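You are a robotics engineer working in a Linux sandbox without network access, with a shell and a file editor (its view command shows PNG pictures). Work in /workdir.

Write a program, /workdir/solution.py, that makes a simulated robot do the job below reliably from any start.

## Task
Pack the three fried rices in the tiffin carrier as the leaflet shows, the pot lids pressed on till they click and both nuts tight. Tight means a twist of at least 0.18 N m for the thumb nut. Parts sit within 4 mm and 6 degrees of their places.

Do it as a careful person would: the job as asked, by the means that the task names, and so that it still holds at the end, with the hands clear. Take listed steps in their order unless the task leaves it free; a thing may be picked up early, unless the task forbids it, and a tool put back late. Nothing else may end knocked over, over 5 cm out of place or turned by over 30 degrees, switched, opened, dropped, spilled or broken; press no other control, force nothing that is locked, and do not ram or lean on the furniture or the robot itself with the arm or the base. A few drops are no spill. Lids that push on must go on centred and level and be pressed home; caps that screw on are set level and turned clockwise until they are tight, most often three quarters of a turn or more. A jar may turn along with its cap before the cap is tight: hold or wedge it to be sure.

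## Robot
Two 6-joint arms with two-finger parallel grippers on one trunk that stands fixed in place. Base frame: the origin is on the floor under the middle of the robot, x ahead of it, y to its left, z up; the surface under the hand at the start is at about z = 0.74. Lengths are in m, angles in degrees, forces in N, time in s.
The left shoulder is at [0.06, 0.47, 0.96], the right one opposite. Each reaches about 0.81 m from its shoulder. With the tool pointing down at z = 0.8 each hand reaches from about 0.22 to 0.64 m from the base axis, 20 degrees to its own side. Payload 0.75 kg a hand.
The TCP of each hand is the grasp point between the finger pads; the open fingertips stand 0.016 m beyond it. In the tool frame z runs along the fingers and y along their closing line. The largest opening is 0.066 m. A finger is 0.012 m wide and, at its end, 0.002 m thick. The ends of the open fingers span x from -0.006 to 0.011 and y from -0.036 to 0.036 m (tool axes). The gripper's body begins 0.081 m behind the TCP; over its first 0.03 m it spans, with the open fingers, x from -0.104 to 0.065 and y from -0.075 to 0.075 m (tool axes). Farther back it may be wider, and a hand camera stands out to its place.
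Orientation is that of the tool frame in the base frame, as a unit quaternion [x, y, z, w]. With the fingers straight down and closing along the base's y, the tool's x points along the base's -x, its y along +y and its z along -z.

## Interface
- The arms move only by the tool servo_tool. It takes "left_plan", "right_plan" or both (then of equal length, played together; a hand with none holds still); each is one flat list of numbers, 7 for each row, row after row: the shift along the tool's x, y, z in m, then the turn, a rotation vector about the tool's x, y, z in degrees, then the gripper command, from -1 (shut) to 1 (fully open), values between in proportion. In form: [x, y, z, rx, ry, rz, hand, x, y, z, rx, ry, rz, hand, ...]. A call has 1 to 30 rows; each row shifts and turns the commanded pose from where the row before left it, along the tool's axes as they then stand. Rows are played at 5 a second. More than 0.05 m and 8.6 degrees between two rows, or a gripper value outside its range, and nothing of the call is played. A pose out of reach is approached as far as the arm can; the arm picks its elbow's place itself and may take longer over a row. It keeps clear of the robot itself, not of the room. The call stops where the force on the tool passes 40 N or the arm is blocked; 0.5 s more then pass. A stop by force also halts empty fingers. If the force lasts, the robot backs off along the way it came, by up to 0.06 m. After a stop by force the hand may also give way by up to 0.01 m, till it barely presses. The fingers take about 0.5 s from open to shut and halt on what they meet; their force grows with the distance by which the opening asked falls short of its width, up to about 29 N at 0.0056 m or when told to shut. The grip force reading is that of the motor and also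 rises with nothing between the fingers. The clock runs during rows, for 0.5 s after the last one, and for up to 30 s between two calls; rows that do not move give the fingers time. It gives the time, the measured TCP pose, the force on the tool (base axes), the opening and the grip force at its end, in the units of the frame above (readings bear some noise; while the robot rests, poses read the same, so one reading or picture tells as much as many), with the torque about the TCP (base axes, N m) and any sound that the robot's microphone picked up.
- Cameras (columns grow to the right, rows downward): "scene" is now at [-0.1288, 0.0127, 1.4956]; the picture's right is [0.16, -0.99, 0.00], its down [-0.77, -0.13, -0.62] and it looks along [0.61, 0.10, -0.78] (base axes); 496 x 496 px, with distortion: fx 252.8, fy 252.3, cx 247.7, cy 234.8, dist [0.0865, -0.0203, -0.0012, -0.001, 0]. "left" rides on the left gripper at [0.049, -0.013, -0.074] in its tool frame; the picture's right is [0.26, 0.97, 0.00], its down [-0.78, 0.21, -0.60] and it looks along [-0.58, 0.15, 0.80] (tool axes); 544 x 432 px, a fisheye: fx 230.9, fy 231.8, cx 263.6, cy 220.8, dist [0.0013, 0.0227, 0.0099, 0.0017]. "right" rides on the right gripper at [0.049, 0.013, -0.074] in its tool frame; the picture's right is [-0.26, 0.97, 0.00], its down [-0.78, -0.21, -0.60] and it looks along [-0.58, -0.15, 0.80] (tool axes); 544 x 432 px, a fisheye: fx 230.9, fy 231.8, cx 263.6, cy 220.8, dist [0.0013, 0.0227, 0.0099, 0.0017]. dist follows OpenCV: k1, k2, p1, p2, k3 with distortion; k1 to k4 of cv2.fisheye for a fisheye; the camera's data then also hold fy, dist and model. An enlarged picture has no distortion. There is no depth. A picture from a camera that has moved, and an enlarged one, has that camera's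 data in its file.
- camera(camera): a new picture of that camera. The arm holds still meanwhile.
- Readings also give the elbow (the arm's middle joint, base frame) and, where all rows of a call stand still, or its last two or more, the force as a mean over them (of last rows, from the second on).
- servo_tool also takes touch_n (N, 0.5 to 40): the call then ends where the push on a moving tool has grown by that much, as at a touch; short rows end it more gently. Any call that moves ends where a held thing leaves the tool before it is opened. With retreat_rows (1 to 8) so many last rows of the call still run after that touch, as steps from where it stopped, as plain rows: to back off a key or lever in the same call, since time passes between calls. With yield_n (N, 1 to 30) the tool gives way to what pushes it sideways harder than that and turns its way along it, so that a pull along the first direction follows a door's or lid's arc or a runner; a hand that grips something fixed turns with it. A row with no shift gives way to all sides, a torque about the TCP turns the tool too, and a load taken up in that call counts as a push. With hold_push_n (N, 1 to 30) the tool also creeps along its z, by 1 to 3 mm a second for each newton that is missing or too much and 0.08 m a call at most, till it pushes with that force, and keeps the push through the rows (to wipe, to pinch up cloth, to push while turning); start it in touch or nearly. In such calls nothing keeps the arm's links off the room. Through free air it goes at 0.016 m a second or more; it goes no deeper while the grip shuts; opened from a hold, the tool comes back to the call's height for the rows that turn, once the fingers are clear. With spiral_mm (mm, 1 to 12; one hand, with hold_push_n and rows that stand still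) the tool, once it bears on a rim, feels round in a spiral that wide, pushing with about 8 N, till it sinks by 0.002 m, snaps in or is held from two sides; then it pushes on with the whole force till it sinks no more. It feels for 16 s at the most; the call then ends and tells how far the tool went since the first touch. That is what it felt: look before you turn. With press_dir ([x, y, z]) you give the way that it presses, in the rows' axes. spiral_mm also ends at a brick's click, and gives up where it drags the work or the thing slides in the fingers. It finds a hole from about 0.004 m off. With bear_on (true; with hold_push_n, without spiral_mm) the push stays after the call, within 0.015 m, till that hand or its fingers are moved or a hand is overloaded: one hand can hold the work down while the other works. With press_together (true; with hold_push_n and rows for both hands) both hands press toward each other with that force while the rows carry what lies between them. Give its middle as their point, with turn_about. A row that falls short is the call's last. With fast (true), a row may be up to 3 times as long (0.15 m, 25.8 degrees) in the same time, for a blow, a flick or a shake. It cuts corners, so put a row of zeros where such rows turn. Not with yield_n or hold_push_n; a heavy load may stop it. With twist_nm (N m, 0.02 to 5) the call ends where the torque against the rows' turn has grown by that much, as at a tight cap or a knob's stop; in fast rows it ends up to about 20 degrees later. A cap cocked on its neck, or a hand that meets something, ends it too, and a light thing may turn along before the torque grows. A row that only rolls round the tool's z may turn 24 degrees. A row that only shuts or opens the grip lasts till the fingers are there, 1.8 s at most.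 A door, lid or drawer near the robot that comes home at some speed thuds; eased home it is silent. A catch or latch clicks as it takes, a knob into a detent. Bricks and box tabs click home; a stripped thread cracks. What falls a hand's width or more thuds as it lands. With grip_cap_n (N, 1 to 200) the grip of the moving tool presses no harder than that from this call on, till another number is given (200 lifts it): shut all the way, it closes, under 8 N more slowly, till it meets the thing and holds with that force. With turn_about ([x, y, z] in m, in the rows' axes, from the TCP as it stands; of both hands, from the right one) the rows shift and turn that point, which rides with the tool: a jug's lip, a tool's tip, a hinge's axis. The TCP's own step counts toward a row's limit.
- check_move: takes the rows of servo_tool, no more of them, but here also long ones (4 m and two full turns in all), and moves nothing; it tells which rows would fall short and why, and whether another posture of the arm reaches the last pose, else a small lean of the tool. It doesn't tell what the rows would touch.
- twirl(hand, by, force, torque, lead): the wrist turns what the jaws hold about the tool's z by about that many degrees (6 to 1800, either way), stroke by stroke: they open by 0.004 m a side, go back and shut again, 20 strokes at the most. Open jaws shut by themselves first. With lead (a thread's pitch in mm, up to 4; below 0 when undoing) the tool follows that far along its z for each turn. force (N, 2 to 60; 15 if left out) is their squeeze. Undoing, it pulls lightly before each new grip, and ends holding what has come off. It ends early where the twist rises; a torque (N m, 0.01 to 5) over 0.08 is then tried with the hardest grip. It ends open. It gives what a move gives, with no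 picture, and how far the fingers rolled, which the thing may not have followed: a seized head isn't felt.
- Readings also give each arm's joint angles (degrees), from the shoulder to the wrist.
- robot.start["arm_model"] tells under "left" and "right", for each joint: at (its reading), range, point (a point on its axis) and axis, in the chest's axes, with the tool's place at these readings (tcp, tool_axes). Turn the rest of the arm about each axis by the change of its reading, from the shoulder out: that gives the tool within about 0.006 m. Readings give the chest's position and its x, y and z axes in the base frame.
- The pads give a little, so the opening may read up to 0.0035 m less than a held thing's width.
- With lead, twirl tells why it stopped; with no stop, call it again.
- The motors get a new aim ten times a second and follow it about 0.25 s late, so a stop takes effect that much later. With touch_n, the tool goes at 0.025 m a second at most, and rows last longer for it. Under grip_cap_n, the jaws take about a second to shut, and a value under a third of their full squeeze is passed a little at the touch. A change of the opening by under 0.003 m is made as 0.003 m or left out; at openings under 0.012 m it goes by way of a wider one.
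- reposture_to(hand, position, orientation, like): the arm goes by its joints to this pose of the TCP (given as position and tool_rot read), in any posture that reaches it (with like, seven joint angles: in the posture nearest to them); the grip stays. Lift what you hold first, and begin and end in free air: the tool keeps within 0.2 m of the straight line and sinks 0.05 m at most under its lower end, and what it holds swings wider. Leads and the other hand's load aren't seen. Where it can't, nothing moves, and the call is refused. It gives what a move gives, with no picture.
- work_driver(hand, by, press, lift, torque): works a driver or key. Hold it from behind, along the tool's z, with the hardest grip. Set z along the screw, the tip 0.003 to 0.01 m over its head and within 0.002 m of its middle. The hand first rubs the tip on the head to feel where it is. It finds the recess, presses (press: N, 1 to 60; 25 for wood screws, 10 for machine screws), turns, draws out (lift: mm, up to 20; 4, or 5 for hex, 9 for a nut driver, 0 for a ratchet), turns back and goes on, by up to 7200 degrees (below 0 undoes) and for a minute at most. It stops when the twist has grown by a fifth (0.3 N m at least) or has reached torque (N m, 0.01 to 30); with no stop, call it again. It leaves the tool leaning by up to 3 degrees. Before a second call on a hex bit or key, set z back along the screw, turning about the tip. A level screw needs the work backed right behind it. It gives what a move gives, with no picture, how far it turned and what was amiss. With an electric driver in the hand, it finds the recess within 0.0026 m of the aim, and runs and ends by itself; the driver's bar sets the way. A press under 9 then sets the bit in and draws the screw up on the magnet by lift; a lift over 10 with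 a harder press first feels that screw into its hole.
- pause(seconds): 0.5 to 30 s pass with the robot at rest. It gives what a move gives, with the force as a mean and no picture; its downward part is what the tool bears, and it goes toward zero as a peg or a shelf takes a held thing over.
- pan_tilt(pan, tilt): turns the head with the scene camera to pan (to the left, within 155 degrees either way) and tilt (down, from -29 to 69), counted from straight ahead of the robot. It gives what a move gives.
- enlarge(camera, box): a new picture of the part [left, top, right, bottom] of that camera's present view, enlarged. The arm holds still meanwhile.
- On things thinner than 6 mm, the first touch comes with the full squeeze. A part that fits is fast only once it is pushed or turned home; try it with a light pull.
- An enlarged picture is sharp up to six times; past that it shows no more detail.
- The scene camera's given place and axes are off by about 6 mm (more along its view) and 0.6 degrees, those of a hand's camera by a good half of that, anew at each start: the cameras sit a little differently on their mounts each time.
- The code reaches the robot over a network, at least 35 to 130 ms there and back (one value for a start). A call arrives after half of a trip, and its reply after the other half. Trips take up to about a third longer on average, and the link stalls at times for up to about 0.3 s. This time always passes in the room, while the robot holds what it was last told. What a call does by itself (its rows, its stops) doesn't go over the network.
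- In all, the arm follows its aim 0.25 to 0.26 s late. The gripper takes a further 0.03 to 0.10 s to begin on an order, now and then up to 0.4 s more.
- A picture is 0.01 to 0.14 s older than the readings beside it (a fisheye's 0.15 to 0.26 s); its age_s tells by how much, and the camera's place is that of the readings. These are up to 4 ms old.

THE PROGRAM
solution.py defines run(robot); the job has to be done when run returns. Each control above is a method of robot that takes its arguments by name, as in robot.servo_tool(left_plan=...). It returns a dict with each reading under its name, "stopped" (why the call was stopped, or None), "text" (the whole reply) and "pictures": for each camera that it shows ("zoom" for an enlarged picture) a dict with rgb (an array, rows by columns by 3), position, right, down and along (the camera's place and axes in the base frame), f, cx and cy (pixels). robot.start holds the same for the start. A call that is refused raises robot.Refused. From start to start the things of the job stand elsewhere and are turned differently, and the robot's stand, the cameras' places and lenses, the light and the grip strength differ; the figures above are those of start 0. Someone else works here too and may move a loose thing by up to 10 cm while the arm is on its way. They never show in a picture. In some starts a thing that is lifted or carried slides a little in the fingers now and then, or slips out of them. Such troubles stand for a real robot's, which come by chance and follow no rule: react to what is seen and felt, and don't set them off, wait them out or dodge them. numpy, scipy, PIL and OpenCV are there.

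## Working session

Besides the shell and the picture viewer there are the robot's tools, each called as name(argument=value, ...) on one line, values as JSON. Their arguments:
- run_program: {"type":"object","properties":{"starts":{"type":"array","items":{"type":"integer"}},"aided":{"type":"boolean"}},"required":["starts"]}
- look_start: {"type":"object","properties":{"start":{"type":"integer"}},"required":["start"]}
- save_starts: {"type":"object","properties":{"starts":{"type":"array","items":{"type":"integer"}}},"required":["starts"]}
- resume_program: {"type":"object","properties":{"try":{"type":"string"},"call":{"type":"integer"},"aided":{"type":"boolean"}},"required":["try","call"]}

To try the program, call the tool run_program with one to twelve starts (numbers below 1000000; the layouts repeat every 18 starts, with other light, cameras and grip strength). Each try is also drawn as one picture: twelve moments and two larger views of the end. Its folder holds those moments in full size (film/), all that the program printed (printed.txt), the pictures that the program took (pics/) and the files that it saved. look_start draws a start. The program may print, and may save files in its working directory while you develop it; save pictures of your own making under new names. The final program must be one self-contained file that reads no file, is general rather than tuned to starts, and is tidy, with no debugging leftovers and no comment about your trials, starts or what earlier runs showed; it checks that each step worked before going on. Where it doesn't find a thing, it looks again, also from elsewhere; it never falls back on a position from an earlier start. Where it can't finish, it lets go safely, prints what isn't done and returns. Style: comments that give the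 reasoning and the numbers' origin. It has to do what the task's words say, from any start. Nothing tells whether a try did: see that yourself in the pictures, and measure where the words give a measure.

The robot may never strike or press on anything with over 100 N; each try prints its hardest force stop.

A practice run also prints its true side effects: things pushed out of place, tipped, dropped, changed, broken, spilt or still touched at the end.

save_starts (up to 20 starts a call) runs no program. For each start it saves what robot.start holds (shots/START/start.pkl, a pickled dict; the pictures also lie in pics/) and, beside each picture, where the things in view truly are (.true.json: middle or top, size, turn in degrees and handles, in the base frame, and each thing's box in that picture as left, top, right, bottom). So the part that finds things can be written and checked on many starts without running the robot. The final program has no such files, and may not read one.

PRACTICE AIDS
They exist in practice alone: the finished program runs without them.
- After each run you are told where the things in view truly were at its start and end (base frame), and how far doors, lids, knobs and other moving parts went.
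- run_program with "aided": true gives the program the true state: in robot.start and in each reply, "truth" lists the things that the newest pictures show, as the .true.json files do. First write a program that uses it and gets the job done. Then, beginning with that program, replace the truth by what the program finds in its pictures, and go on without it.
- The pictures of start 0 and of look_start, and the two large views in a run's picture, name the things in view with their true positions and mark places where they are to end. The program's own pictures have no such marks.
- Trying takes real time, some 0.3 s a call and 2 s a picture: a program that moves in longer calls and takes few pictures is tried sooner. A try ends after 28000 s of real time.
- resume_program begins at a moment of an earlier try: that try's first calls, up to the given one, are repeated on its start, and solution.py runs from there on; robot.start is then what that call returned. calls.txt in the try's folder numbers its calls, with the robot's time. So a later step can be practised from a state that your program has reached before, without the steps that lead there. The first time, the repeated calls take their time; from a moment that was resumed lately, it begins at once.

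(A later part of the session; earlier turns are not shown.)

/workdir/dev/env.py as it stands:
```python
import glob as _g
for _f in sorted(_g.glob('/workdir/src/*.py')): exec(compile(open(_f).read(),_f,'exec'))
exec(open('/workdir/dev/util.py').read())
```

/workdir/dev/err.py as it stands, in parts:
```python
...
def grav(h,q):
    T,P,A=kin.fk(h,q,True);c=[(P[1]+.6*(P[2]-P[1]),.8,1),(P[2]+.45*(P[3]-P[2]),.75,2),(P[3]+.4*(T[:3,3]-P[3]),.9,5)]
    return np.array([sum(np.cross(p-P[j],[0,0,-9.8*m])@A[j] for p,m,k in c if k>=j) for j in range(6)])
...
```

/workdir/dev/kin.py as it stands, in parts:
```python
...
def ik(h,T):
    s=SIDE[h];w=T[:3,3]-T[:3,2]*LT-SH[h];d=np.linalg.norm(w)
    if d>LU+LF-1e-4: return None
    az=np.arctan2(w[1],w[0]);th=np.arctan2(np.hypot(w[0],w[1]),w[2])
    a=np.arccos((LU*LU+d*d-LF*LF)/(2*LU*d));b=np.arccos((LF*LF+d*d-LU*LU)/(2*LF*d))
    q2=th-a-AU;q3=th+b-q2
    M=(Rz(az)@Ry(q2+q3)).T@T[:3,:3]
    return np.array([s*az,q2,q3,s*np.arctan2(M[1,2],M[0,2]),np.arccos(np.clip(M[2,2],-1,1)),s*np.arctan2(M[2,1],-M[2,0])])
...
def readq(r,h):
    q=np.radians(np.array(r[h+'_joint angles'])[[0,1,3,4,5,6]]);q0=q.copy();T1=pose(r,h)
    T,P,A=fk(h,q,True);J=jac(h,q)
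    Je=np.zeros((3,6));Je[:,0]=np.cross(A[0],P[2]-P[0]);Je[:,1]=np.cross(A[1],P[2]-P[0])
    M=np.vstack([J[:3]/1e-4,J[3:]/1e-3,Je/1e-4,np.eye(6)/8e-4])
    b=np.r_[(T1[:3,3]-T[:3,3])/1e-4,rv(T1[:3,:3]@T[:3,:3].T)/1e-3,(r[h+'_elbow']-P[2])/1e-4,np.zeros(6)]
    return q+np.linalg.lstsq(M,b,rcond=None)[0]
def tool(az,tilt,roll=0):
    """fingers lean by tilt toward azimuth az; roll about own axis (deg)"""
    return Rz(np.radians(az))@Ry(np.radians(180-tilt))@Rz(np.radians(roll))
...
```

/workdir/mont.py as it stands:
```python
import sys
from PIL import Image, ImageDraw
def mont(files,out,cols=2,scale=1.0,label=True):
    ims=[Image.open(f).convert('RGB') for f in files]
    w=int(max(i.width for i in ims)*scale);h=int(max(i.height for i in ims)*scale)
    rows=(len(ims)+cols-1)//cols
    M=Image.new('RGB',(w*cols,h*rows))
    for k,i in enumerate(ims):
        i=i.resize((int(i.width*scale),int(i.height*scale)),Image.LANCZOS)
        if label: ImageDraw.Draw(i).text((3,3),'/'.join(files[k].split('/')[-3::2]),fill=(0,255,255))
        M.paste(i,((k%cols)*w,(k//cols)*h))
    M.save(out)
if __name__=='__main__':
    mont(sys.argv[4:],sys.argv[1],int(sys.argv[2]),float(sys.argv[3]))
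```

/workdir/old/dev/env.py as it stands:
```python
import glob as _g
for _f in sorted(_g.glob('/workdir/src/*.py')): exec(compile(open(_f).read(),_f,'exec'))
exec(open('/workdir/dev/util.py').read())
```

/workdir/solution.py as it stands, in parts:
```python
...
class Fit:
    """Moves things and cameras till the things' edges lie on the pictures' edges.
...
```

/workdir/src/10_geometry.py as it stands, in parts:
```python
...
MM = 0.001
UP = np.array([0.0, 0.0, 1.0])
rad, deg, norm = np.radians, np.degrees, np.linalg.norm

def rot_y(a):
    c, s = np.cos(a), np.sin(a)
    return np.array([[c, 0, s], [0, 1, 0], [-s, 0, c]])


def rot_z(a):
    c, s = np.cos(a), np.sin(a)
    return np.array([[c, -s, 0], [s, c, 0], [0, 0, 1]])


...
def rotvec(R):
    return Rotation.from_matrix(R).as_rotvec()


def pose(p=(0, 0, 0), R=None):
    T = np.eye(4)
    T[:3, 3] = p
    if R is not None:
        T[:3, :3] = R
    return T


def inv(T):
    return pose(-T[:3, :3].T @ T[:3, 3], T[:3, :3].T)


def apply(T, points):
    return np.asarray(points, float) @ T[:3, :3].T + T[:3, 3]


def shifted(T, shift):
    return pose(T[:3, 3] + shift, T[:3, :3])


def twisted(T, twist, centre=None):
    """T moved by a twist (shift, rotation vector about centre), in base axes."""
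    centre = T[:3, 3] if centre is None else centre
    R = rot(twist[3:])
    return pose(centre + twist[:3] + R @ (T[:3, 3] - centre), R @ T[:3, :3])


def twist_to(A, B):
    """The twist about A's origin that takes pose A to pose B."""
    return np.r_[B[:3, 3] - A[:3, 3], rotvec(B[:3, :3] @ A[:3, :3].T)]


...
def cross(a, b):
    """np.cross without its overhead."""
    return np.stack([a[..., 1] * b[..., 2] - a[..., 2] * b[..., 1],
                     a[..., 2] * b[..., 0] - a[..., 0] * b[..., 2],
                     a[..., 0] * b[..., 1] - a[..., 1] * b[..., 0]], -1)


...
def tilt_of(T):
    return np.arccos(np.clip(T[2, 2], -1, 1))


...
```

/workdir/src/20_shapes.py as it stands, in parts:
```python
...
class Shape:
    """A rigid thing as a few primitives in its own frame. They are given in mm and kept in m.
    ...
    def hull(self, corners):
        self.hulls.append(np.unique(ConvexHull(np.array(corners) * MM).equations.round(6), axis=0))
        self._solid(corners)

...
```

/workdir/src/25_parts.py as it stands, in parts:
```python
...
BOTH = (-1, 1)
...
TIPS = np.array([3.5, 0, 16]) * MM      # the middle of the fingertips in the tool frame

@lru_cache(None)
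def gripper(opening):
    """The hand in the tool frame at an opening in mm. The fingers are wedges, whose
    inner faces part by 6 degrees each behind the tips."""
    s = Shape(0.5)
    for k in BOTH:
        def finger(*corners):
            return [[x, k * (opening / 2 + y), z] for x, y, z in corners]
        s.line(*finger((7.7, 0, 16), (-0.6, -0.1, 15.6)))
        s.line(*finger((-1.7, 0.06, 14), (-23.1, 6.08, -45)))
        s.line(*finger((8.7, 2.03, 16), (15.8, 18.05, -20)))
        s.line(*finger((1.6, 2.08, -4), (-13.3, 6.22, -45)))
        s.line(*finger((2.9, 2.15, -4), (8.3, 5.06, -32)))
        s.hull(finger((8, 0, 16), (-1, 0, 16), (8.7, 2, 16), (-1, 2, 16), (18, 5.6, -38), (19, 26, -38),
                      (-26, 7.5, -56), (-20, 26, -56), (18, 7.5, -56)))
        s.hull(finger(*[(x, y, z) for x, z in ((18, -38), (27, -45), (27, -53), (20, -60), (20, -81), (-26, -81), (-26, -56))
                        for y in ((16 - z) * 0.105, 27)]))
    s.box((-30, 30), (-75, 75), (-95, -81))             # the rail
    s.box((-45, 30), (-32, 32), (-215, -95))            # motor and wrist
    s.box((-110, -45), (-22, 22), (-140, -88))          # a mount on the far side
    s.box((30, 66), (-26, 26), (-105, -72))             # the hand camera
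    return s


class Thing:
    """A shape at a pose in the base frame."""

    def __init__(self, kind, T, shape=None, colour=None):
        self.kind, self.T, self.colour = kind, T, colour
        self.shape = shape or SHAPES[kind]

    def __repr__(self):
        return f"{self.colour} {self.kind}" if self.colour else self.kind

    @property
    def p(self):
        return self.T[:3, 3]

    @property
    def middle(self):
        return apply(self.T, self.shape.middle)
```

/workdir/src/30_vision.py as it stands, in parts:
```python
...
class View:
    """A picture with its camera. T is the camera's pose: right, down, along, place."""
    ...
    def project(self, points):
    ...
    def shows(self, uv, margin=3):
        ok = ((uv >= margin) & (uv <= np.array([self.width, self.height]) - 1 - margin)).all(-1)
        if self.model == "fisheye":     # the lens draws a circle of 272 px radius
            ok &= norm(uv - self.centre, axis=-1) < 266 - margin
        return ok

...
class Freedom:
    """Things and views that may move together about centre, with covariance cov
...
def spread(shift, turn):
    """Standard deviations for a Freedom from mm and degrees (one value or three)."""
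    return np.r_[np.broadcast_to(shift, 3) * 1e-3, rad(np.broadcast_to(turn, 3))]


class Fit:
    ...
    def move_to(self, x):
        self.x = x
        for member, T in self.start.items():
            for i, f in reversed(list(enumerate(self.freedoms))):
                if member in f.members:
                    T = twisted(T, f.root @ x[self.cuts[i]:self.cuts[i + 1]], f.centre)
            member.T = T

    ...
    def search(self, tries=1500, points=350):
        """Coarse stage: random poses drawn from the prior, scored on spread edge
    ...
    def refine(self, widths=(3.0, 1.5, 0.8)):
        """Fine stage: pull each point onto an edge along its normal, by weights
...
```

View /workdir/tmp/a.png

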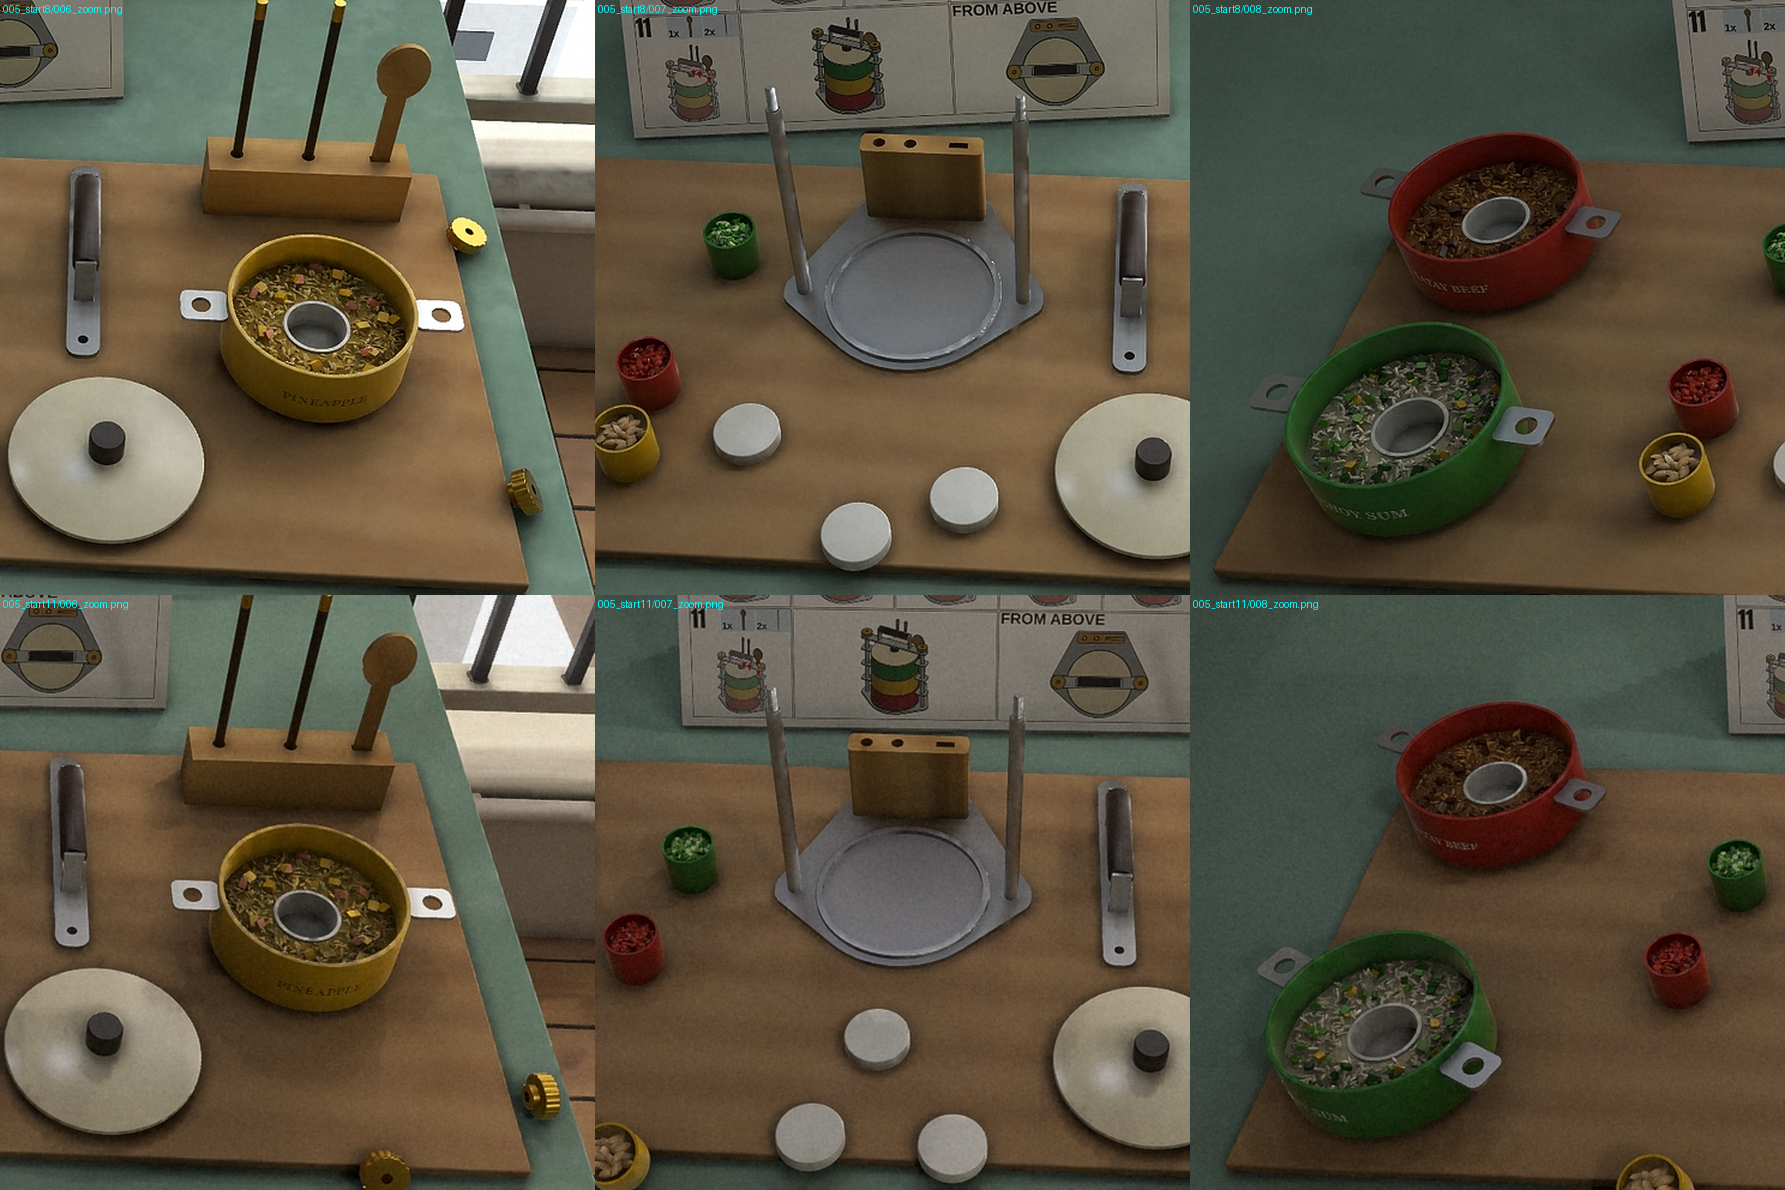

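```bash
cd /workdir; cat dev/err.py dev/id2.py dev/id3.py dev/id5.py; ls tmp; cat runs/005_start3/calls.txt | tail -8 | cut -c1-250; tail -5 runs/005_start3/printed.txt
```

```text
exec(open('/workdir/dev/env.py').read());import kin
D=pickle.load(open('/workdir/tmp/poses.pkl','rb'))
MASS=[(1,.8,.5),(2,.5,.4),(2,.3,.85),(5,.9,.45)]
def grav(h,q):
    T,P,A=kin.fk(h,q,True);c=[(P[1]+.6*(P[2]-P[1]),.8,1),(P[2]+.45*(P[3]-P[2]),.75,2),(P[3]+.4*(T[:3,3]-P[3]),.9,5)]
    return np.array([sum(np.cross(p-P[j],[0,0,-9.8*m])@A[j] for p,m,k in c if k>=j) for j in range(6)])
def feats(h,q,kinds,d=None):
    J=kin.jac(h,q);T=kin.fk(h,q);C=[];sd=[]
    def add(c,s):C.append(c);sd.append(s)
    for j in range(6):add(J[:,j],rad(3))
    R=T[:3,:3]
    for k in range(3):add(np.r_[R[:,k],0,0,0],.003);add(np.r_[0,0,0,R[:,k]],rad(.5))
    if 'g' in kinds:
        g=grav(h,q)
        for j in (1,2,3,4):add(J[:,j]*g[j],rad(1) if j<3 else rad(3))
    if 'b' in kinds:
        for k in np.eye(3):add(np.r_[k,0,0,0],.005);add(np.r_[np.cross(k,T[:3,3]-kin.SH[h]),k],rad(1))
    if 's' in kinds:
        for j in range(6):add(J[:,j]*np.sin(q[j]),rad(2));add(J[:,j]*np.cos(q[j]),rad(2))
    if '2' in kinds:
        for j in range(6):add(J[:,j]*np.sin(2*q[j]),rad(2));add(J[:,j]*np.cos(2*q[j]),rad(2))
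    if 'l' in kinds:
        _,P,A=kin.fk(h,q,True);add(np.r_[unit(P[2]-P[1]),0,0,0],.002);add(np.r_[unit(P[3]-P[2]),0,0,0],.002)
    if 'k' in kinds:
        for j in range(6):add(J[:,j]*d[j],rad(.5))
    return np.array(C).T*sd,np.array(sd)
if __name__=='__main__':
 for run,st,L in D:
  if st==3:continue
  for h in('left','right'):
    X=[x for x in L if x['h']==h];Q=[kin.readq(x['rd'],h) for x in X];E=np.array([twist_to(kin.fk(h,q),x['true']) for q,x in zip(Q,X)])
    print(st,h)
    for x,q,e in zip(X,Q,E):
        if x['d'] and st==11:print('   ',x['d'],(e[:3]*1e3).round(1),deg(np.linalg.solve(kin.jac(h,q),e)).round(2))
    dd=[np.sign(kin.ik(h,x['cmd'])-q) for x,q in zip(X,Q)]
    w=np.r_[[1e3/.7]*3,[1/rad(.15)]*3]
    for kinds in('','g','b','gb','s','k','gk','gsk'):
        F=[feats(h,q,kinds,d) for q,d in zip(Q,dd)];A=np.vstack([f[0]*w[:,None] for f in F]);b=(E*w).ravel()
        th=np.linalg.solve(A.T@A+np.eye(A.shape[1]),A.T@b);r=(b-A@th).reshape(-1,6)/w
        print('  %-4s'%kinds,(r[:,:3].std(0)*1e3).round(2),deg(r[:,3:].std(0)).round(2),deg(th*F[0][1])[np.r_[0:6,12:len(th)]].round(2) if kinds in('gk',) else '')
exec(open('/workdir/dev/env.py').read());import kin;from plot import plot
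O=pickle.load(open('/workdir/tmp/id1.pkl','rb'));ims=[]
for key in[(2,'left'),(2,'right')]:
    h=key[1];R=O[key];qc=deg(np.array([r[0] for r in R]));q=deg(np.array([r[1] for r in R]));qt=deg(np.array([kin.ik(h,r[2]) for r in R]))
    for j in range(6): ims.append(plot([(qc[:,j]-qc[0,j],q[:,j]-qc[0,j]),(qc[:,j]-qc[0,j],qt[:,j]-qt[:,j].mean()+q[:,j].mean()-qc[0,j])],title=f'{key} q{j+1} red read, green true vs cmd'))
sheet(ims,'/workdir/tmp/a.png',3)
exec(open('/workdir/dev/env.py').read());import kin;from plot import plot
O=pickle.load(open('/workdir/tmp/id1.pkl','rb'));ims=[];OUT={}
for st in(2,6,14):
    log=pickle.load(open(f'/workdir/runs/006_start{st}/log.pkl','rb'))
    for h in('left','right'):
        def cam(p): return pose(p['position'],Rotation.from_matrix(np.column_stack([p[k] for k in("right","down","along")])).as_matrix())
        M=inv(kin.pose(log[0][3],h))@cam(log[0][3]['pictures'][h])
        P=[(r,k) for tag,cl,cr,r,k in log if tag=='pic' and k['h']==h]
        if st==2:print(M,[k for k in P[0][0]],{k:v for k,v in P[0][0]['pictures'][h].items() if k!='rgb'},P[0][0]['text'])
        M0=inv(kin.pose(P[0][1]['read'],h))@cam(P[0][0]['pictures'][h])
        R=O[st,h];qc=deg(np.array([r[0] for r in R]));q=deg(np.array([r[1] for r in R]));qt=deg(np.array([kin.ik(h,r[2]@M0@inv(M)) for r in R]))
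        qp=deg(np.array([kin.ik(h,cam(r['pictures'][h])@inv(M)) for r,k in P]))
        OUT[st,h]=(qc,q,qp,qt)
        print(st,h,'true-read sd',(qt-q).std(0).round(2),'true-pic',(qt-qp).std(0).round(2),'pic-read',(qp-q).std(0).round(2))
        if (st,h) in((2,'left'),(14,'right'),(6,'left')):
            for j in range(6): ims.append(plot([(np.arange(len(q)),(qt-qp)[:,j]-(qt-qp)[:,j].mean()),(np.arange(len(q)),(qp-qp[0])[:,j]*.1),(np.arange(len(q)),(qc-qp)[:,j]*.3)],h=230,title=f'{st} {h} q{j+1} r: true-pic g: pic*.1 b:(cmd-pic)*.3'))
sheet(ims,'/workdir/tmp/a.png',3);pickle.dump(OUT,open('/workdir/tmp/id3.pkl','wb'))
exec(open('/workdir/dev/env.py').read());import kin;from plot import plot
O=pickle.load(open('/workdir/tmp/id1.pkl','rb'))
for key,R in O.items():
    h=key[1];qc=np.array([r[0] for r in R]);q=np.array([r[1] for r in R]);tau=np.array([kin.jac(h,r[1]).T@r[4] for r in R]);lead=qc-q
    out=[]
    for j in range(6):
        p=np.polyfit(lead[:,j],tau[:,j],1);out.append(f'{p[0]:.0f}({np.corrcoef(lead[:,j],tau[:,j])[0,1]:.2f})')
    d=np.diff(q,axis=0);L=deg(lead[1:])
    print(key,out,'D',[round((np.median(L[d[:,j]>rad(.2),j])-np.median(L[d[:,j]<-rad(.2),j]))/2,2) for j in range(6)],'tau sd',tau.std(0).round(2))
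a.png
b.png
dim.pkl
dim2.pkl
f_left.png
f_right.png
id1.pkl
id3.pkl
poses.pkl
63 66.1 s servo_tool
64 70.2 s servo_tool
65 70.3 s camera
66 72.7 s servo_tool
67 72.8 s camera
68 74.8 s servo_tool
69 75.0 s camera
70 75.2 s enlarge
chest axes: [[1.0, 0.0, 0.0001], [0.0, 1.0, 0.0], [-0.0001, 0.0, 1.0]]
head pan, tilt: [2.9, 44.9]
stops so far: 1
stopped in row 7 (right hand): the arm was blocked (hand on something outside); the commanded pose is now the measured one
t 177.40781211853027
```

```bash
cd /workdir; python dev/err.py | grep -v '^    \[' | grep -E '^[0-9]|  g  |  gb |  gk |       ' | cut -c1-200; python dev/id5.py; python - <<'E'
exec(open('/workdir/dev/env.py').read());import kin
# static offset command-reading against posture
import dev.err as E
for st in (8,11,16):
    log=pickle.load(open(f'runs/005_start{st}/log.pkl','rb'))
    for h,i in(('left',1),('right',2)):
        X=[];
        for e in log:
            if e[0] in('go','back') and (h=='left')==(e[2][1,3]<-.54 and abs(e[2][0,3]-.25)<.001):
                q=kin.readq(e[3],h);c=kin.ik(h,e[i]);X.append((deg(c-q),E.grav(h,q)))
        L=np.array([x[0] for x in X]);G=np.array([x[1] for x in X])
        print(st,h,len(L),'mean',L.mean(0).round(2),'sd',L.std(0).round(2),'G',G.mean(0).round(1))
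E
```

```text
8 left
       [2.41 4.3  2.19] [0.42 0.68 0.93] 
  g    [2.43 4.32 2.21] [0.38 0.64 0.92] 
  gb   [2.48 3.95 2.18] [0.35 0.63 0.91] 
  gk   [1.89 3.75 1.79] [0.42 0.52 0.68] [-0.32 -0.83 -1.32  0.52  0.41  3.33  0.07  0.39  1.15  0.41 -0.29 -0.35 -0.27 -0.38 -0.32 -0.81]
8 right
       [1.76 3.44 1.93] [0.43 0.43 0.47] 
  g    [1.98 3.01 1.91] [0.37 0.39 0.48] 
  gb   [2.   2.95 1.75] [0.38 0.39 0.47] 
  gk   [1.41 2.15 1.93] [0.34 0.33 0.44] [ 0.06  1.81 -2.81 -0.15  0.04  0.62 -0.21  0.62  0.41  1.   -0.2  -0.16 -0.28 -0.   -0.22 -0.04]
11 left
       [3.28 4.47 2.22] [0.68 0.53 0.81] 
  g    [3.09 4.46 2.1 ] [0.69 0.53 0.79] 
  gb   [2.89 3.39 2.42] [0.59 0.53 0.77] 
  gk   [2.7  4.28 1.6 ] [0.58 0.42 0.78] [-1.74 -0.48 -1.87  4.17 -0.74 -1.55 -0.01  0.89 -0.8  -1.01 -0.1  -0.24 -0.33 -0.41 -0.31 -0.18]
11 right
       [3.64 5.3  3.48] [0.76 0.71 1.22] 
  g    [3.79 5.27 3.41] [0.74 0.69 1.22] 
  gb   [3.06 4.98 3.28] [0.76 0.6  1.22] 
  gk   [3.42 3.74 2.16] [0.58 0.58 1.07] [ 2.37  1.6   2.55 -6.17 -2.44  1.95 -0.03 -0.67  0.5  -0.06 -0.42 -0.3  -0.5  -0.55 -0.36 -0.65]
16 left
       [3.42 4.12 2.12] [0.46 0.73 0.95] 
  g    [3.43 3.99 2.09] [0.38 0.62 0.94] 
  gb   [3.22 3.88 2.17] [0.37 0.57 0.95] 
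  gk   [2.75 2.88 1.81] [0.39 0.47 0.74] [ 0.49  0.03 -2.47 -2.25  1.55  0.3   0.03  0.49  3.76  1.1  -0.27 -0.52 -0.53 -0.4  -0.2  -0.73]
16 right
       [3.11 4.4  3.63] [0.76 0.51 1.13] 
  g    [3.23 4.27 3.28] [0.73 0.52 1.11] 
  gb   [3.22 3.98 3.27] [0.72 0.51 1.11] 
  gk   [2.97 3.12 3.01] [0.69 0.52 0.94] [-0.44  2.81 -1.85 -0.37  1.16  0.38 -0.18  0.19 -1.17  1.87 -0.22 -0.36 -0.52 -0.36 -0.19 -0.79]
(2, 'left') ['-33(-0.42)', '-73(-0.94)', '-160(-0.81)', '-22(-0.56)', '-91(-0.76)', '-4(-0.52)'] D [np.float64(0.14), np.float64(1.07), np.float64(0.35), np.float64(-0.02), np.float64(0.19), np.float64(0.05)] tau sd [0.26 1.27 1.35 0.13 0.56 0.04]
(2, 'right') ['-39(-0.56)', '-65(-0.91)', '-144(-0.75)', '-21(-0.59)', '-73(-0.65)', '-6(-0.56)'] D [np.float64(0.11), np.float64(1.05), np.float64(0.33), np.float64(0.03), np.float64(0.14), np.float64(-0.05)] tau sd [0.22 1.13 1.18 0.12 0.54 0.04]
(6, 'left') ['-32(-0.40)', '-34(-0.52)', '-218(-0.85)', '-7(-0.29)', '-40(-0.24)', '-1(-0.16)'] D [np.float64(0.1), np.float64(0.93), np.float64(0.26), np.float64(0.06), np.float64(0.16), np.float64(0.06)] tau sd [0.23 0.74 1.36 0.09 0.73 0.03]
(6, 'right') ['-48(-0.50)', '-34(-0.51)', '-226(-0.87)', '-6(-0.19)', '-31(-0.19)', '-1(-0.12)'] D [np.float64(0.14), np.float64(1.07), np.float64(0.45), np.float64(0.09), np.float64(0.19), np.float64(0.1)] tau sd [0.3  0.82 1.56 0.11 0.83 0.03]
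(14, 'left') ['-9(-0.11)', '-37(-0.56)', '-132(-0.53)', '-10(-0.27)', '-29(-0.24)', '-3(-0.37)'] D [np.float64(0.25), np.float64(0.92), np.float64(0.37), np.float64(0.19), np.float64(0.17), np.float64(-0.03)] tau sd [0.2  0.54 0.98 0.1  0.49 0.03]
(14, 'right') ['9(0.11)', '-50(-0.64)', '-95(-0.29)', '-7(-0.27)', '-63(-0.41)', '-3(-0.36)'] D [np.float64(-0.1), np.float64(1.25), np.float64(0.22), np.float64(0.07), np.float64(0.2), np.float64(0.25)] tau sd [0.22 0.57 1.14 0.08 0.58 0.03]Traceback (most recent call last):
  File "<stdin>", line 1, in <module>
ModuleNotFoundError: No module named 'kin'
```

```bash
cd /workdir; ls runs/005_start3/pics | grep png | tail -12 | tr '\n' ' '; python mont.py tmp/a.png 4 0.85 $(ls runs/005_start3/pics/*.png | tail -11 | head -8)
```

```text
054_zoom.png 056_right.png 059_right.png 061_right.png 063_right.png 067_right.png 068_zoom.png 070_right.png 076_right.png 078_right.png 080_right.png 081_zoom.png 
```

View /workdir/tmp/a.png

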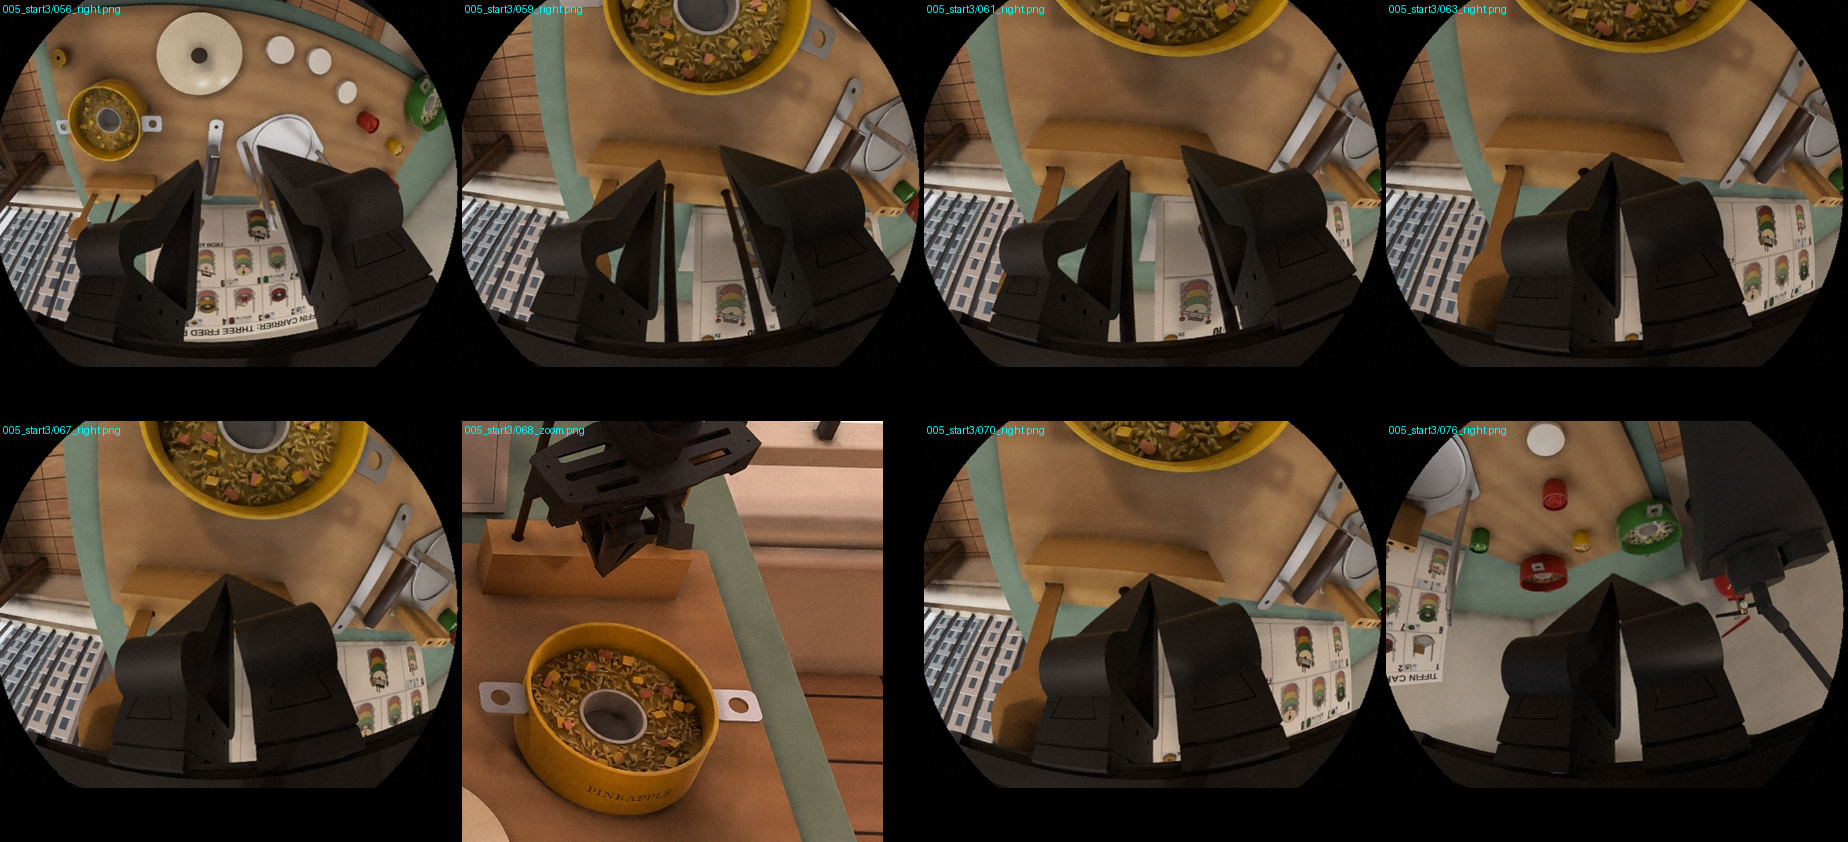

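```bash
cd /workdir; python - <<'E'
s=open('src/25_parts.py').read()
a=s.index("@lru_cache(None)\ndef gripper");b=s.index("class Thing")
new='''@lru_cache(None)
def fingers(opening):
    """The fingers and their rail in the tool frame, at an opening in mm. They are
    wedges, whose inner faces part by 6 degrees each behind the tips."""
    s = Shape(0.5)
    for k in BOTH:
        def finger(*corners):
            return [[x, k * (opening / 2 + y), z] for x, y, z in corners]
        s.line(*finger((7.7, 0, 16), (-0.6, -0.1, 15.6)))
        s.line(*finger((-1.7, 0.06, 14), (-23.1, 6.08, -45)))
        s.line(*finger((8.7, 2.03, 16), (15.8, 18.05, -20)))
        s.line(*finger((1.6, 2.08, -4), (-13.3, 6.22, -45)))
        s.line(*finger((2.9, 2.15, -4), (8.3, 5.06, -32)))
        s.hull(finger((8, 0, 16), (-1, 0, 16), (8.7, 2, 16), (-1, 2, 16), (18, 5.6, -38), (19, 26, -38),
                      (-26, 7.5, -56), (-20, 26, -56), (18, 7.5, -56)))
        s.hull(finger(*[(x, y, z) for x, z in ((18, -38), (27, -45), (27, -53), (20, -60), (20, -81), (-26, -81), (-26, -56))
                        for y in ((16 - z) * 0.105, 27)]))
    s.box((-30, 26), (-75, 75), (-95, -81))
    return s


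def make_body():
    """The rest of the hand in the tool frame."""
    s = Shape()
    s.box((-30, 30), (-75, 75), (-95, -81))             # the rail
    s.box((-45, 30), (-32, 32), (-215, -95))            # motor and wrist
    s.box((-110, -45), (-22, 22), (-140, -88))          # a mount on the far side
    s.box((30, 66), (-26, 26), (-105, -72))             # the hand camera
    return s


BODY = make_body()


'''
open('src/25_parts.py','w').write(s[:a]+new+s[b:])
s=open('src/10_geometry.py').read()
s=s.replace("def rot_y(a):",'''def rot_x(a):
    c, s = np.cos(a), np.sin(a)
    return np.array([[1, 0, 0], [0, c, -s], [0, s, c]])


def rot_y(a):''')
s+='''

def raised(T, height):
    return shifted(T, UP * height)


def blend(A, B, step, turn=rad(6)):
    """Poses on the straight way from A to B, without A, at most step and turn apart."""
    twist = twist_to(A, B)
    n = int(max(norm(twist[:3]) / step, norm(twist[3:]) / turn)) + 1
    return [twisted(A, twist * k / n) for k in range(1, n + 1)]
'''
open('src/10_geometry.py','w').write(s)
E
cat > src/50_arm.py <<'E'
# ---------------------------------------------------------------- the arms
# Lengths and ranges follow robot.start["arm_model"]. The ranges are cut back so that
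# neither the elbow nor the wrist comes near its straight position.
UPPER_ARM, FOREARM, HAND = np.array([0.06, 0, 0.3]), 0.3, 0.1997
RANGE = rad([[-170, -95, 33, -160, 18, -165], [170, 62, 168, 160, 118, 165]])
FRICTION = rad([0.13, 1.05, 0.35, 0.07, 0.18, 0.07])    # how far a moving joint trails its aim
STIFFNESS = np.array([43, 265, 227, 78, 37, 10.0])      # N m per rad, as on arms of this type
# How far the true hand may lie from its readings (standard deviations):
PASSING = spread(1.5, 0.35)     # the part that is new once the arm has moved
ERRORS = np.r_[rad([1.5, 1.5, 2, 3, 2, 2.5]),           # joint offsets
               rad([0.2, 0.3, 0.5, 1.0, 1.0, 0.1]),     # sag per N m of gravity
               rad(np.full(12, 0.3)),                   # once a turn, as from an eccentric gear
               spread(6, 0.3), spread(1.5, 0.3),        # seats of shoulder and hand
               PASSING]


class Trouble(Exception):
    """A step went otherwise than planned. The caller looks at the scene anew."""


class Arm:
    """One arm. q holds its joint readings, T the best estimate of the true tool pose.

    A Kalman filter learns the difference from the hand camera's pictures.
    """

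    def __init__(self, robot, name):
        self.robot, self.name = robot, name
        self.shoulder = np.array([0.06, 0.47 if name == "left" else -0.47, 0.96])
        self.errors, self.cov = np.zeros(len(ERRORS)), np.diag(ERRORS ** 2)
        self.friction = FRICTION.copy()
        self.opening = 66.0                 # as asked, in mm
        self.held, self.grip = None, None   # the thing in the hand, and its pose in the tool frame
        self.read(robot.start)
        self.aim, self.q_seen = self.fk(self.q), self.q

    def links(self, q):
        """The tool's pose, and a point on each joint's axis with that axis."""
        upper = rot_z(q[0]) @ rot_y(q[1])
        fore = upper @ rot_y(q[2])
        rolled = fore @ rot_z(q[3])
        R = rolled @ rot_y(q[4]) @ rot_z(q[5])
        elbow = self.shoulder + upper @ UPPER_ARM
        wrist = elbow + fore[:, 2] * FOREARM
        return (pose(wrist + R[:, 2] * HAND, R), np.array([self.shoulder, self.shoulder, elbow, wrist, wrist, wrist]),
                np.array([UP, upper[:, 1], upper[:, 1], fore[:, 2], rolled[:, 1], R[:, 2]]))

    def fk(self, q):
        return self.links(q)[0]

    def jacobian(self, q):
        T, points, axes = self.links(q)
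        return np.vstack([cross(axes, T[:3, 3] - points).T, axes.T])

    def ik(self, T):
        """Joint angles with the elbow up. Out of reach, the elbow comes out straight."""
        w = T[:3, 3] - T[:3, 2] * HAND - self.shoulder
        upper, d = norm(UPPER_ARM), norm(w)
        azimuth, drop = np.arctan2(w[1], w[0]), np.arctan2(np.hypot(w[0], w[1]), w[2])
        a, b = (np.arccos(min(1, (u * u + d * d - v * v) / (2 * u * d))) for u, v in ((upper, FOREARM), (FOREARM, upper)))
        shoulder = drop - a - np.arctan2(UPPER_ARM[0], UPPER_ARM[2])
        M = (rot_z(azimuth) @ rot_y(drop + b)).T @ T[:3, :3]
        return np.array([azimuth, shoulder, drop + b - shoulder, np.arctan2(M[1, 2], M[0, 2]),
                         np.arctan2(np.hypot(M[0, 2], M[1, 2]), M[2, 2]), np.arctan2(M[2, 1], -M[2, 0])])

    def strain(self, T):
        """How awkward a pose is for the arm: 0 is easy, inf is out of range."""
        q = self.ik(T)
        room = np.minimum(q - RANGE[0], RANGE[1] - q)
        return np.inf if room.min() < 0 else (np.maximum(1 - room / rad(25), 0) ** 2).sum() + 0.1 * q[5] ** 2

    # ---- from readings to true poses
    def effects(self, q):
        """How the errors act: on the joints, and as a further twist of the tool."""
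        T, points, axes = self.links(q)
        p, R = T[:3, 3], T[:3, :3]
        # Guessed masses (kg) of upper arm, forearm, hand and load; the filter scales them.
        masses = [(0.8, 1, 0.4 * points[1] + 0.6 * points[2]), (0.75, 2, 0.55 * points[2] + 0.45 * points[3]),
                  (0.9, 5, 0.6 * points[3] + 0.4 * p), (0.25 * (self.held is not None and self.held.kind == "tier"), 5, p)]
        gravity = sum(9.8 * m * (np.arange(6) <= last) * cross(at - points, axes)[:, 2] for m, last, at in masses)
        on_joints = np.hstack([np.diag(v) for v in (np.ones(6), gravity, np.sin(q), np.cos(q))])
        at_shoulder = np.eye(6)
        at_shoulder[:3, 3:] = cross(np.eye(3), p - self.shoulder).T
        return on_joints, np.hstack([at_shoulder, np.kron(np.eye(2), R), np.eye(6)])

    def true_pose(self, q):
        on_joints, on_tool = self.effects(q)
        return twisted(self.fk(q + on_joints @ self.errors[:24]), on_tool @ self.errors[24:])

    def reading_for(self, T):
        q = self.ik(T @ inv(self.T) @ self.fk(self.q))
        for _ in range(3):
            q = self.ik(self.fk(q) @ inv(self.true_pose(q)) @ T)
        return q

    def doubt(self):
        """Covariance of the tool's pose now. Call it once before each learn()."""
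        keep = np.ones(len(ERRORS))
        keep[-6:] = 0.95 * np.exp(-norm(self.q - self.q_seen) / rad(60))
        self.errors = self.errors * keep
        self.cov = self.cov * np.outer(keep, keep) + np.diag((1 - keep ** 2) * ERRORS ** 2)
        self.q_seen, self.T = self.q, self.true_pose(self.q)
        on_joints, on_tool = self.effects(self.q)
        self.H = np.hstack([self.jacobian(self.q + on_joints @ self.errors[:24]) @ on_joints, on_tool])
        return self.H @ self.cov @ self.H.T

    def learn(self, T, cov):
        """Take in a fit that began from doubt() and ended at pose T with covariance cov."""
        before = self.H @ self.cov @ self.H.T
        gain = self.cov @ self.H.T @ np.linalg.inv(before)
        for _ in range(2):
            self.errors = self.errors + gain @ twist_to(self.true_pose(self.q), T)
        self.cov = self.cov - gain @ (before - cov) @ gain.T
        self.place(self.q)

    def place(self, q):
        self.q, self.T = q, self.true_pose(q)
        if self.held:
            self.held.T = self.T @ self.grip

    def read(self, reply):
        self.reply, self.width = reply, reply[self.name + "_width"] / MM
        self.place(self.ik(pose(reply[self.name + "_position"], Rotation.from_quat(reply[self.name + "_tool_rot"]).as_matrix())))

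    # ---- moving
    def send(self, aims, **options):
        """Play a list of joint aims. Returns why the robot stopped early, or None."""
        rows, ends = [], []
        for q in aims:
            for T in blend(ends[-1] if ends else self.aim, self.fk(q), 0.049, rad(8.4)):
                step = inv(ends[-1] if ends else self.aim) @ T
                rows.append([*step[:3, 3], *deg(rotvec(step[:3, :3])), self.opening / 33 - 1])
                ends.append(T)
        for k in range(0, len(rows), 30):
            self.read(self.robot.servo_tool(**{self.name + "_plan": np.ravel(rows[k:k + 30]).tolist()}, **options))
            self.aim = ends[k:k + 30][-1]
            if self.reply["stopped"] or "out of reach" in self.reply["text"]:
                self.aim = self.fk(self.q)
                return self.reply["stopped"] or "out of reach"
        return None

    def follow(self, path, free=True, force=(0, 0, 0), **options):
        """Take the true tool along a list of poses, pushing with force (N) on the way.

        Each joint's aim runs ahead by what its friction eats, and returns to the
        middle at the end. After a move through free air the remaining miss corrects
        both that lead and the remembered aim.
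        """
        qs = np.array([self.q] + [self.reading_for(T) for T in path])
        way, aims = np.zeros(6), []
        for before, q in zip(qs, qs[1:]):
            way = np.where(np.abs(q - before) > rad(0.02), np.sign(q - before), way)
            lead = way * self.friction + self.jacobian(q)[:3].T @ force / STIFFNESS
            aims += [q + lead] if aims else [before + lead, q + lead]
        stopped = self.send(aims + aims[-1:] + [qs[-1]], **options)
        if stopped and free:
            raise Trouble(f"the {self.name} arm: {stopped}")
        if free:
            miss = self.q - qs[-1]
            rest = np.clip(0.4 * miss, -rad(0.2), rad(0.2))
            self.aim = self.fk(self.q - rest)
            self.friction = np.clip(self.friction - 0.5 * way * rest, 0.5 * FRICTION, 1.5 * FRICTION)
        return stopped

    def line(self, T, step=0.012, **options):
        return self.follow(blend(self.T, T, step), **options)

    def miss(self, T, points=(TIPS,)):
        """The largest miss of some points (tool frame); that in height counts less."""
        return norm((apply(self.T, points) - apply(T, points)) * [1, 1, 0.5], axis=1).max()

    def settle(self, T, tolerance=0.8 * MM, points=(TIPS,), step=0.012):
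        """Go straight to T and correct by the readings till it is met."""
        for _ in range(5):
            if self.miss(T, points) < tolerance:
                break
            self.line(T, step)
            tolerance *= 1.15

    def set_fingers(self, opening, **options):
        """Open or shut where the hand is. The arm is left without strain first."""
        self.opening = opening
        self.send([self.ik(self.aim)] * 2, **options)
E
cat > src/60_cell.py <<'E'
# ---------------------------------------------------------------- seeing and finding the way
BOARD_TOP = 0.749       # the task's 0.74 and the board's 9 mm. The cameras are fitted to this level.
CLEAR = 0.02            # the room that the hand keeps on its way


def tool_at(point, azimuth, lean=0.0, bank=0.0):
    """The tool pose with the fingertips at point. They lean forward, toward azimuth, about
    their closing line, and are banked about the forward line."""
    R = rot_z(azimuth) @ rot_x(bank) @ rot_y(np.pi - lean)
    return pose(point - R @ TIPS, R)


class Cell:
    """The robot and what it knows of the table."""

    def __init__(self, robot):
        self.robot = robot
        self.arms = [Arm(robot, "left"), Arm(robot, "right")]
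        self.things = []        # all that has been found, the board too
        self.carrier = []       # the frame, then the parts that are packed in it
        self.walls = []         # kept clear of, but not looked for
        self.head = None        # the last whole picture of the scene camera
        for arm in self.arms:
            self.find_mount(arm, View(robot.start["pictures"][arm.name]))

    @staticmethod
    def find_mount(arm, view):
        """Where the hand camera truly sits in the tool frame, from the fingers in its picture."""
        arm.given_mount = inv(arm.fk(arm.q)) @ view.given
        hand, found = Thing("hand", pose(), fingers(round(arm.width))), []
        for start in [np.zeros(3), *(np.eye(3) * 5 * MM), *(np.eye(3) * -5 * MM)]:
            view.T = arm.given_mount
            freedom = Freedom([view], view.T[:3, 3], spread(5, 0.35))
            fit = Fit([view], [hand], [freedom])
            fit.move_to(np.linalg.solve(freedom.root, np.r_[start, 0, 0, 0]))
            fit.search(800).refine()
            found.append((fit.score - 0.003 * fit.x @ fit.x, view.T))
        arm.mount = max(found, key=lambda f: f[0])[1]

    def standing(self):
        return [t for t in self.things if all(t is not arm.held for arm in self.arms)]

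    def close_up(self, camera, view, centre, radius):
        """An enlarged picture of a ball in the view, or None where it lies too far out."""
        uv = view.project(np.array([centre]))[0]
        half = max(view.f[0] * radius / norm(centre - view.T[:3, 3]), 32)
        if not view.shows(uv[None], 10)[0] or (view.model == "fisheye" and norm(uv - view.centre) + 1.4 * half > 240):
            return None
        box = np.clip(np.r_[uv - half, uv + half], 0, [view.width, view.height] * 2).round().astype(int)
        return View(self.robot.enlarge(camera=camera, box=box.tolist())["pictures"]["zoom"], view.T)

    def look(self, arm, *targets, close=(), loose=(3, 2)):
        """Take a picture with the hand camera, and fit to it what the hand holds, the
        hand itself and the targets, which may have moved by loose (mm, degrees).
        close lists balls (centre, radius) to enlarge. Returns the fit."""
        view = View(self.robot.camera(camera=arm.name)["pictures"][arm.name])
        arm.place(arm.ik(view.given @ inv(arm.given_mount)))
        doubt = arm.doubt()
        arm.place(arm.q)
        view.T = arm.T @ arm.mount
        views = [view] + [v for v in (self.close_up(arm.name, view, *ball) for ball in close) if v]
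        hand = Thing("hand", arm.T, fingers(max(0, round(arm.width))))
        held = [arm.held] if arm.held else []
        everything = self.standing() + held + [hand]
        groups = [self.carrier if t in self.carrier else [t] for t in targets]

        def in_hand(scale):
            axes = np.kron(np.eye(2), hand.T[:3, :3])
            sizes = scale * spread((1.5, 0.5, 1.5), (3, 3, 2))
            return Freedom(held, apply(hand.T, TIPS), axes @ np.diag(sizes ** 2) @ axes.T)

        def on_board(group, shift, turn):
            tilt = 2 * turn if tilt_of(group[0].T) > rad(3) else 0.2
            return Freedom(group, group[0].p, spread((shift, shift, 0.6 + 0.2 * tilt), (tilt, tilt, turn)))

        if held:
            for scale in (1, 3):
                if Fit(views, held, [in_hand(scale)], everything).search(1000).refine().score > 0.35:
                    break
        riders, centre = [hand] + views + held, hand.p.copy()
        whole = Fit([view], self.standing(), [Freedom(riders, centre, doubt)], everything).search().refine((3.0, 1.5))
        for group in groups:
            Fit(views, group, [on_board(group, *loose)], everything).search(1000).refine((3.0, 1.5))
        # At last all of it together, so that the errors of the map do not bend the hand's pose.
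        x = whole.x
        whole.move_to(0 * x)
        others = [[t] for t in self.standing() if t not in self.carrier and t.kind != "board"] + [self.carrier]
        freedoms = whole.freedoms + [on_board(g, *(loose if g in groups else (0.8, 0.5))) for g in others if g]
        raise NotImplementedError
E
```

```text
(no output)
```

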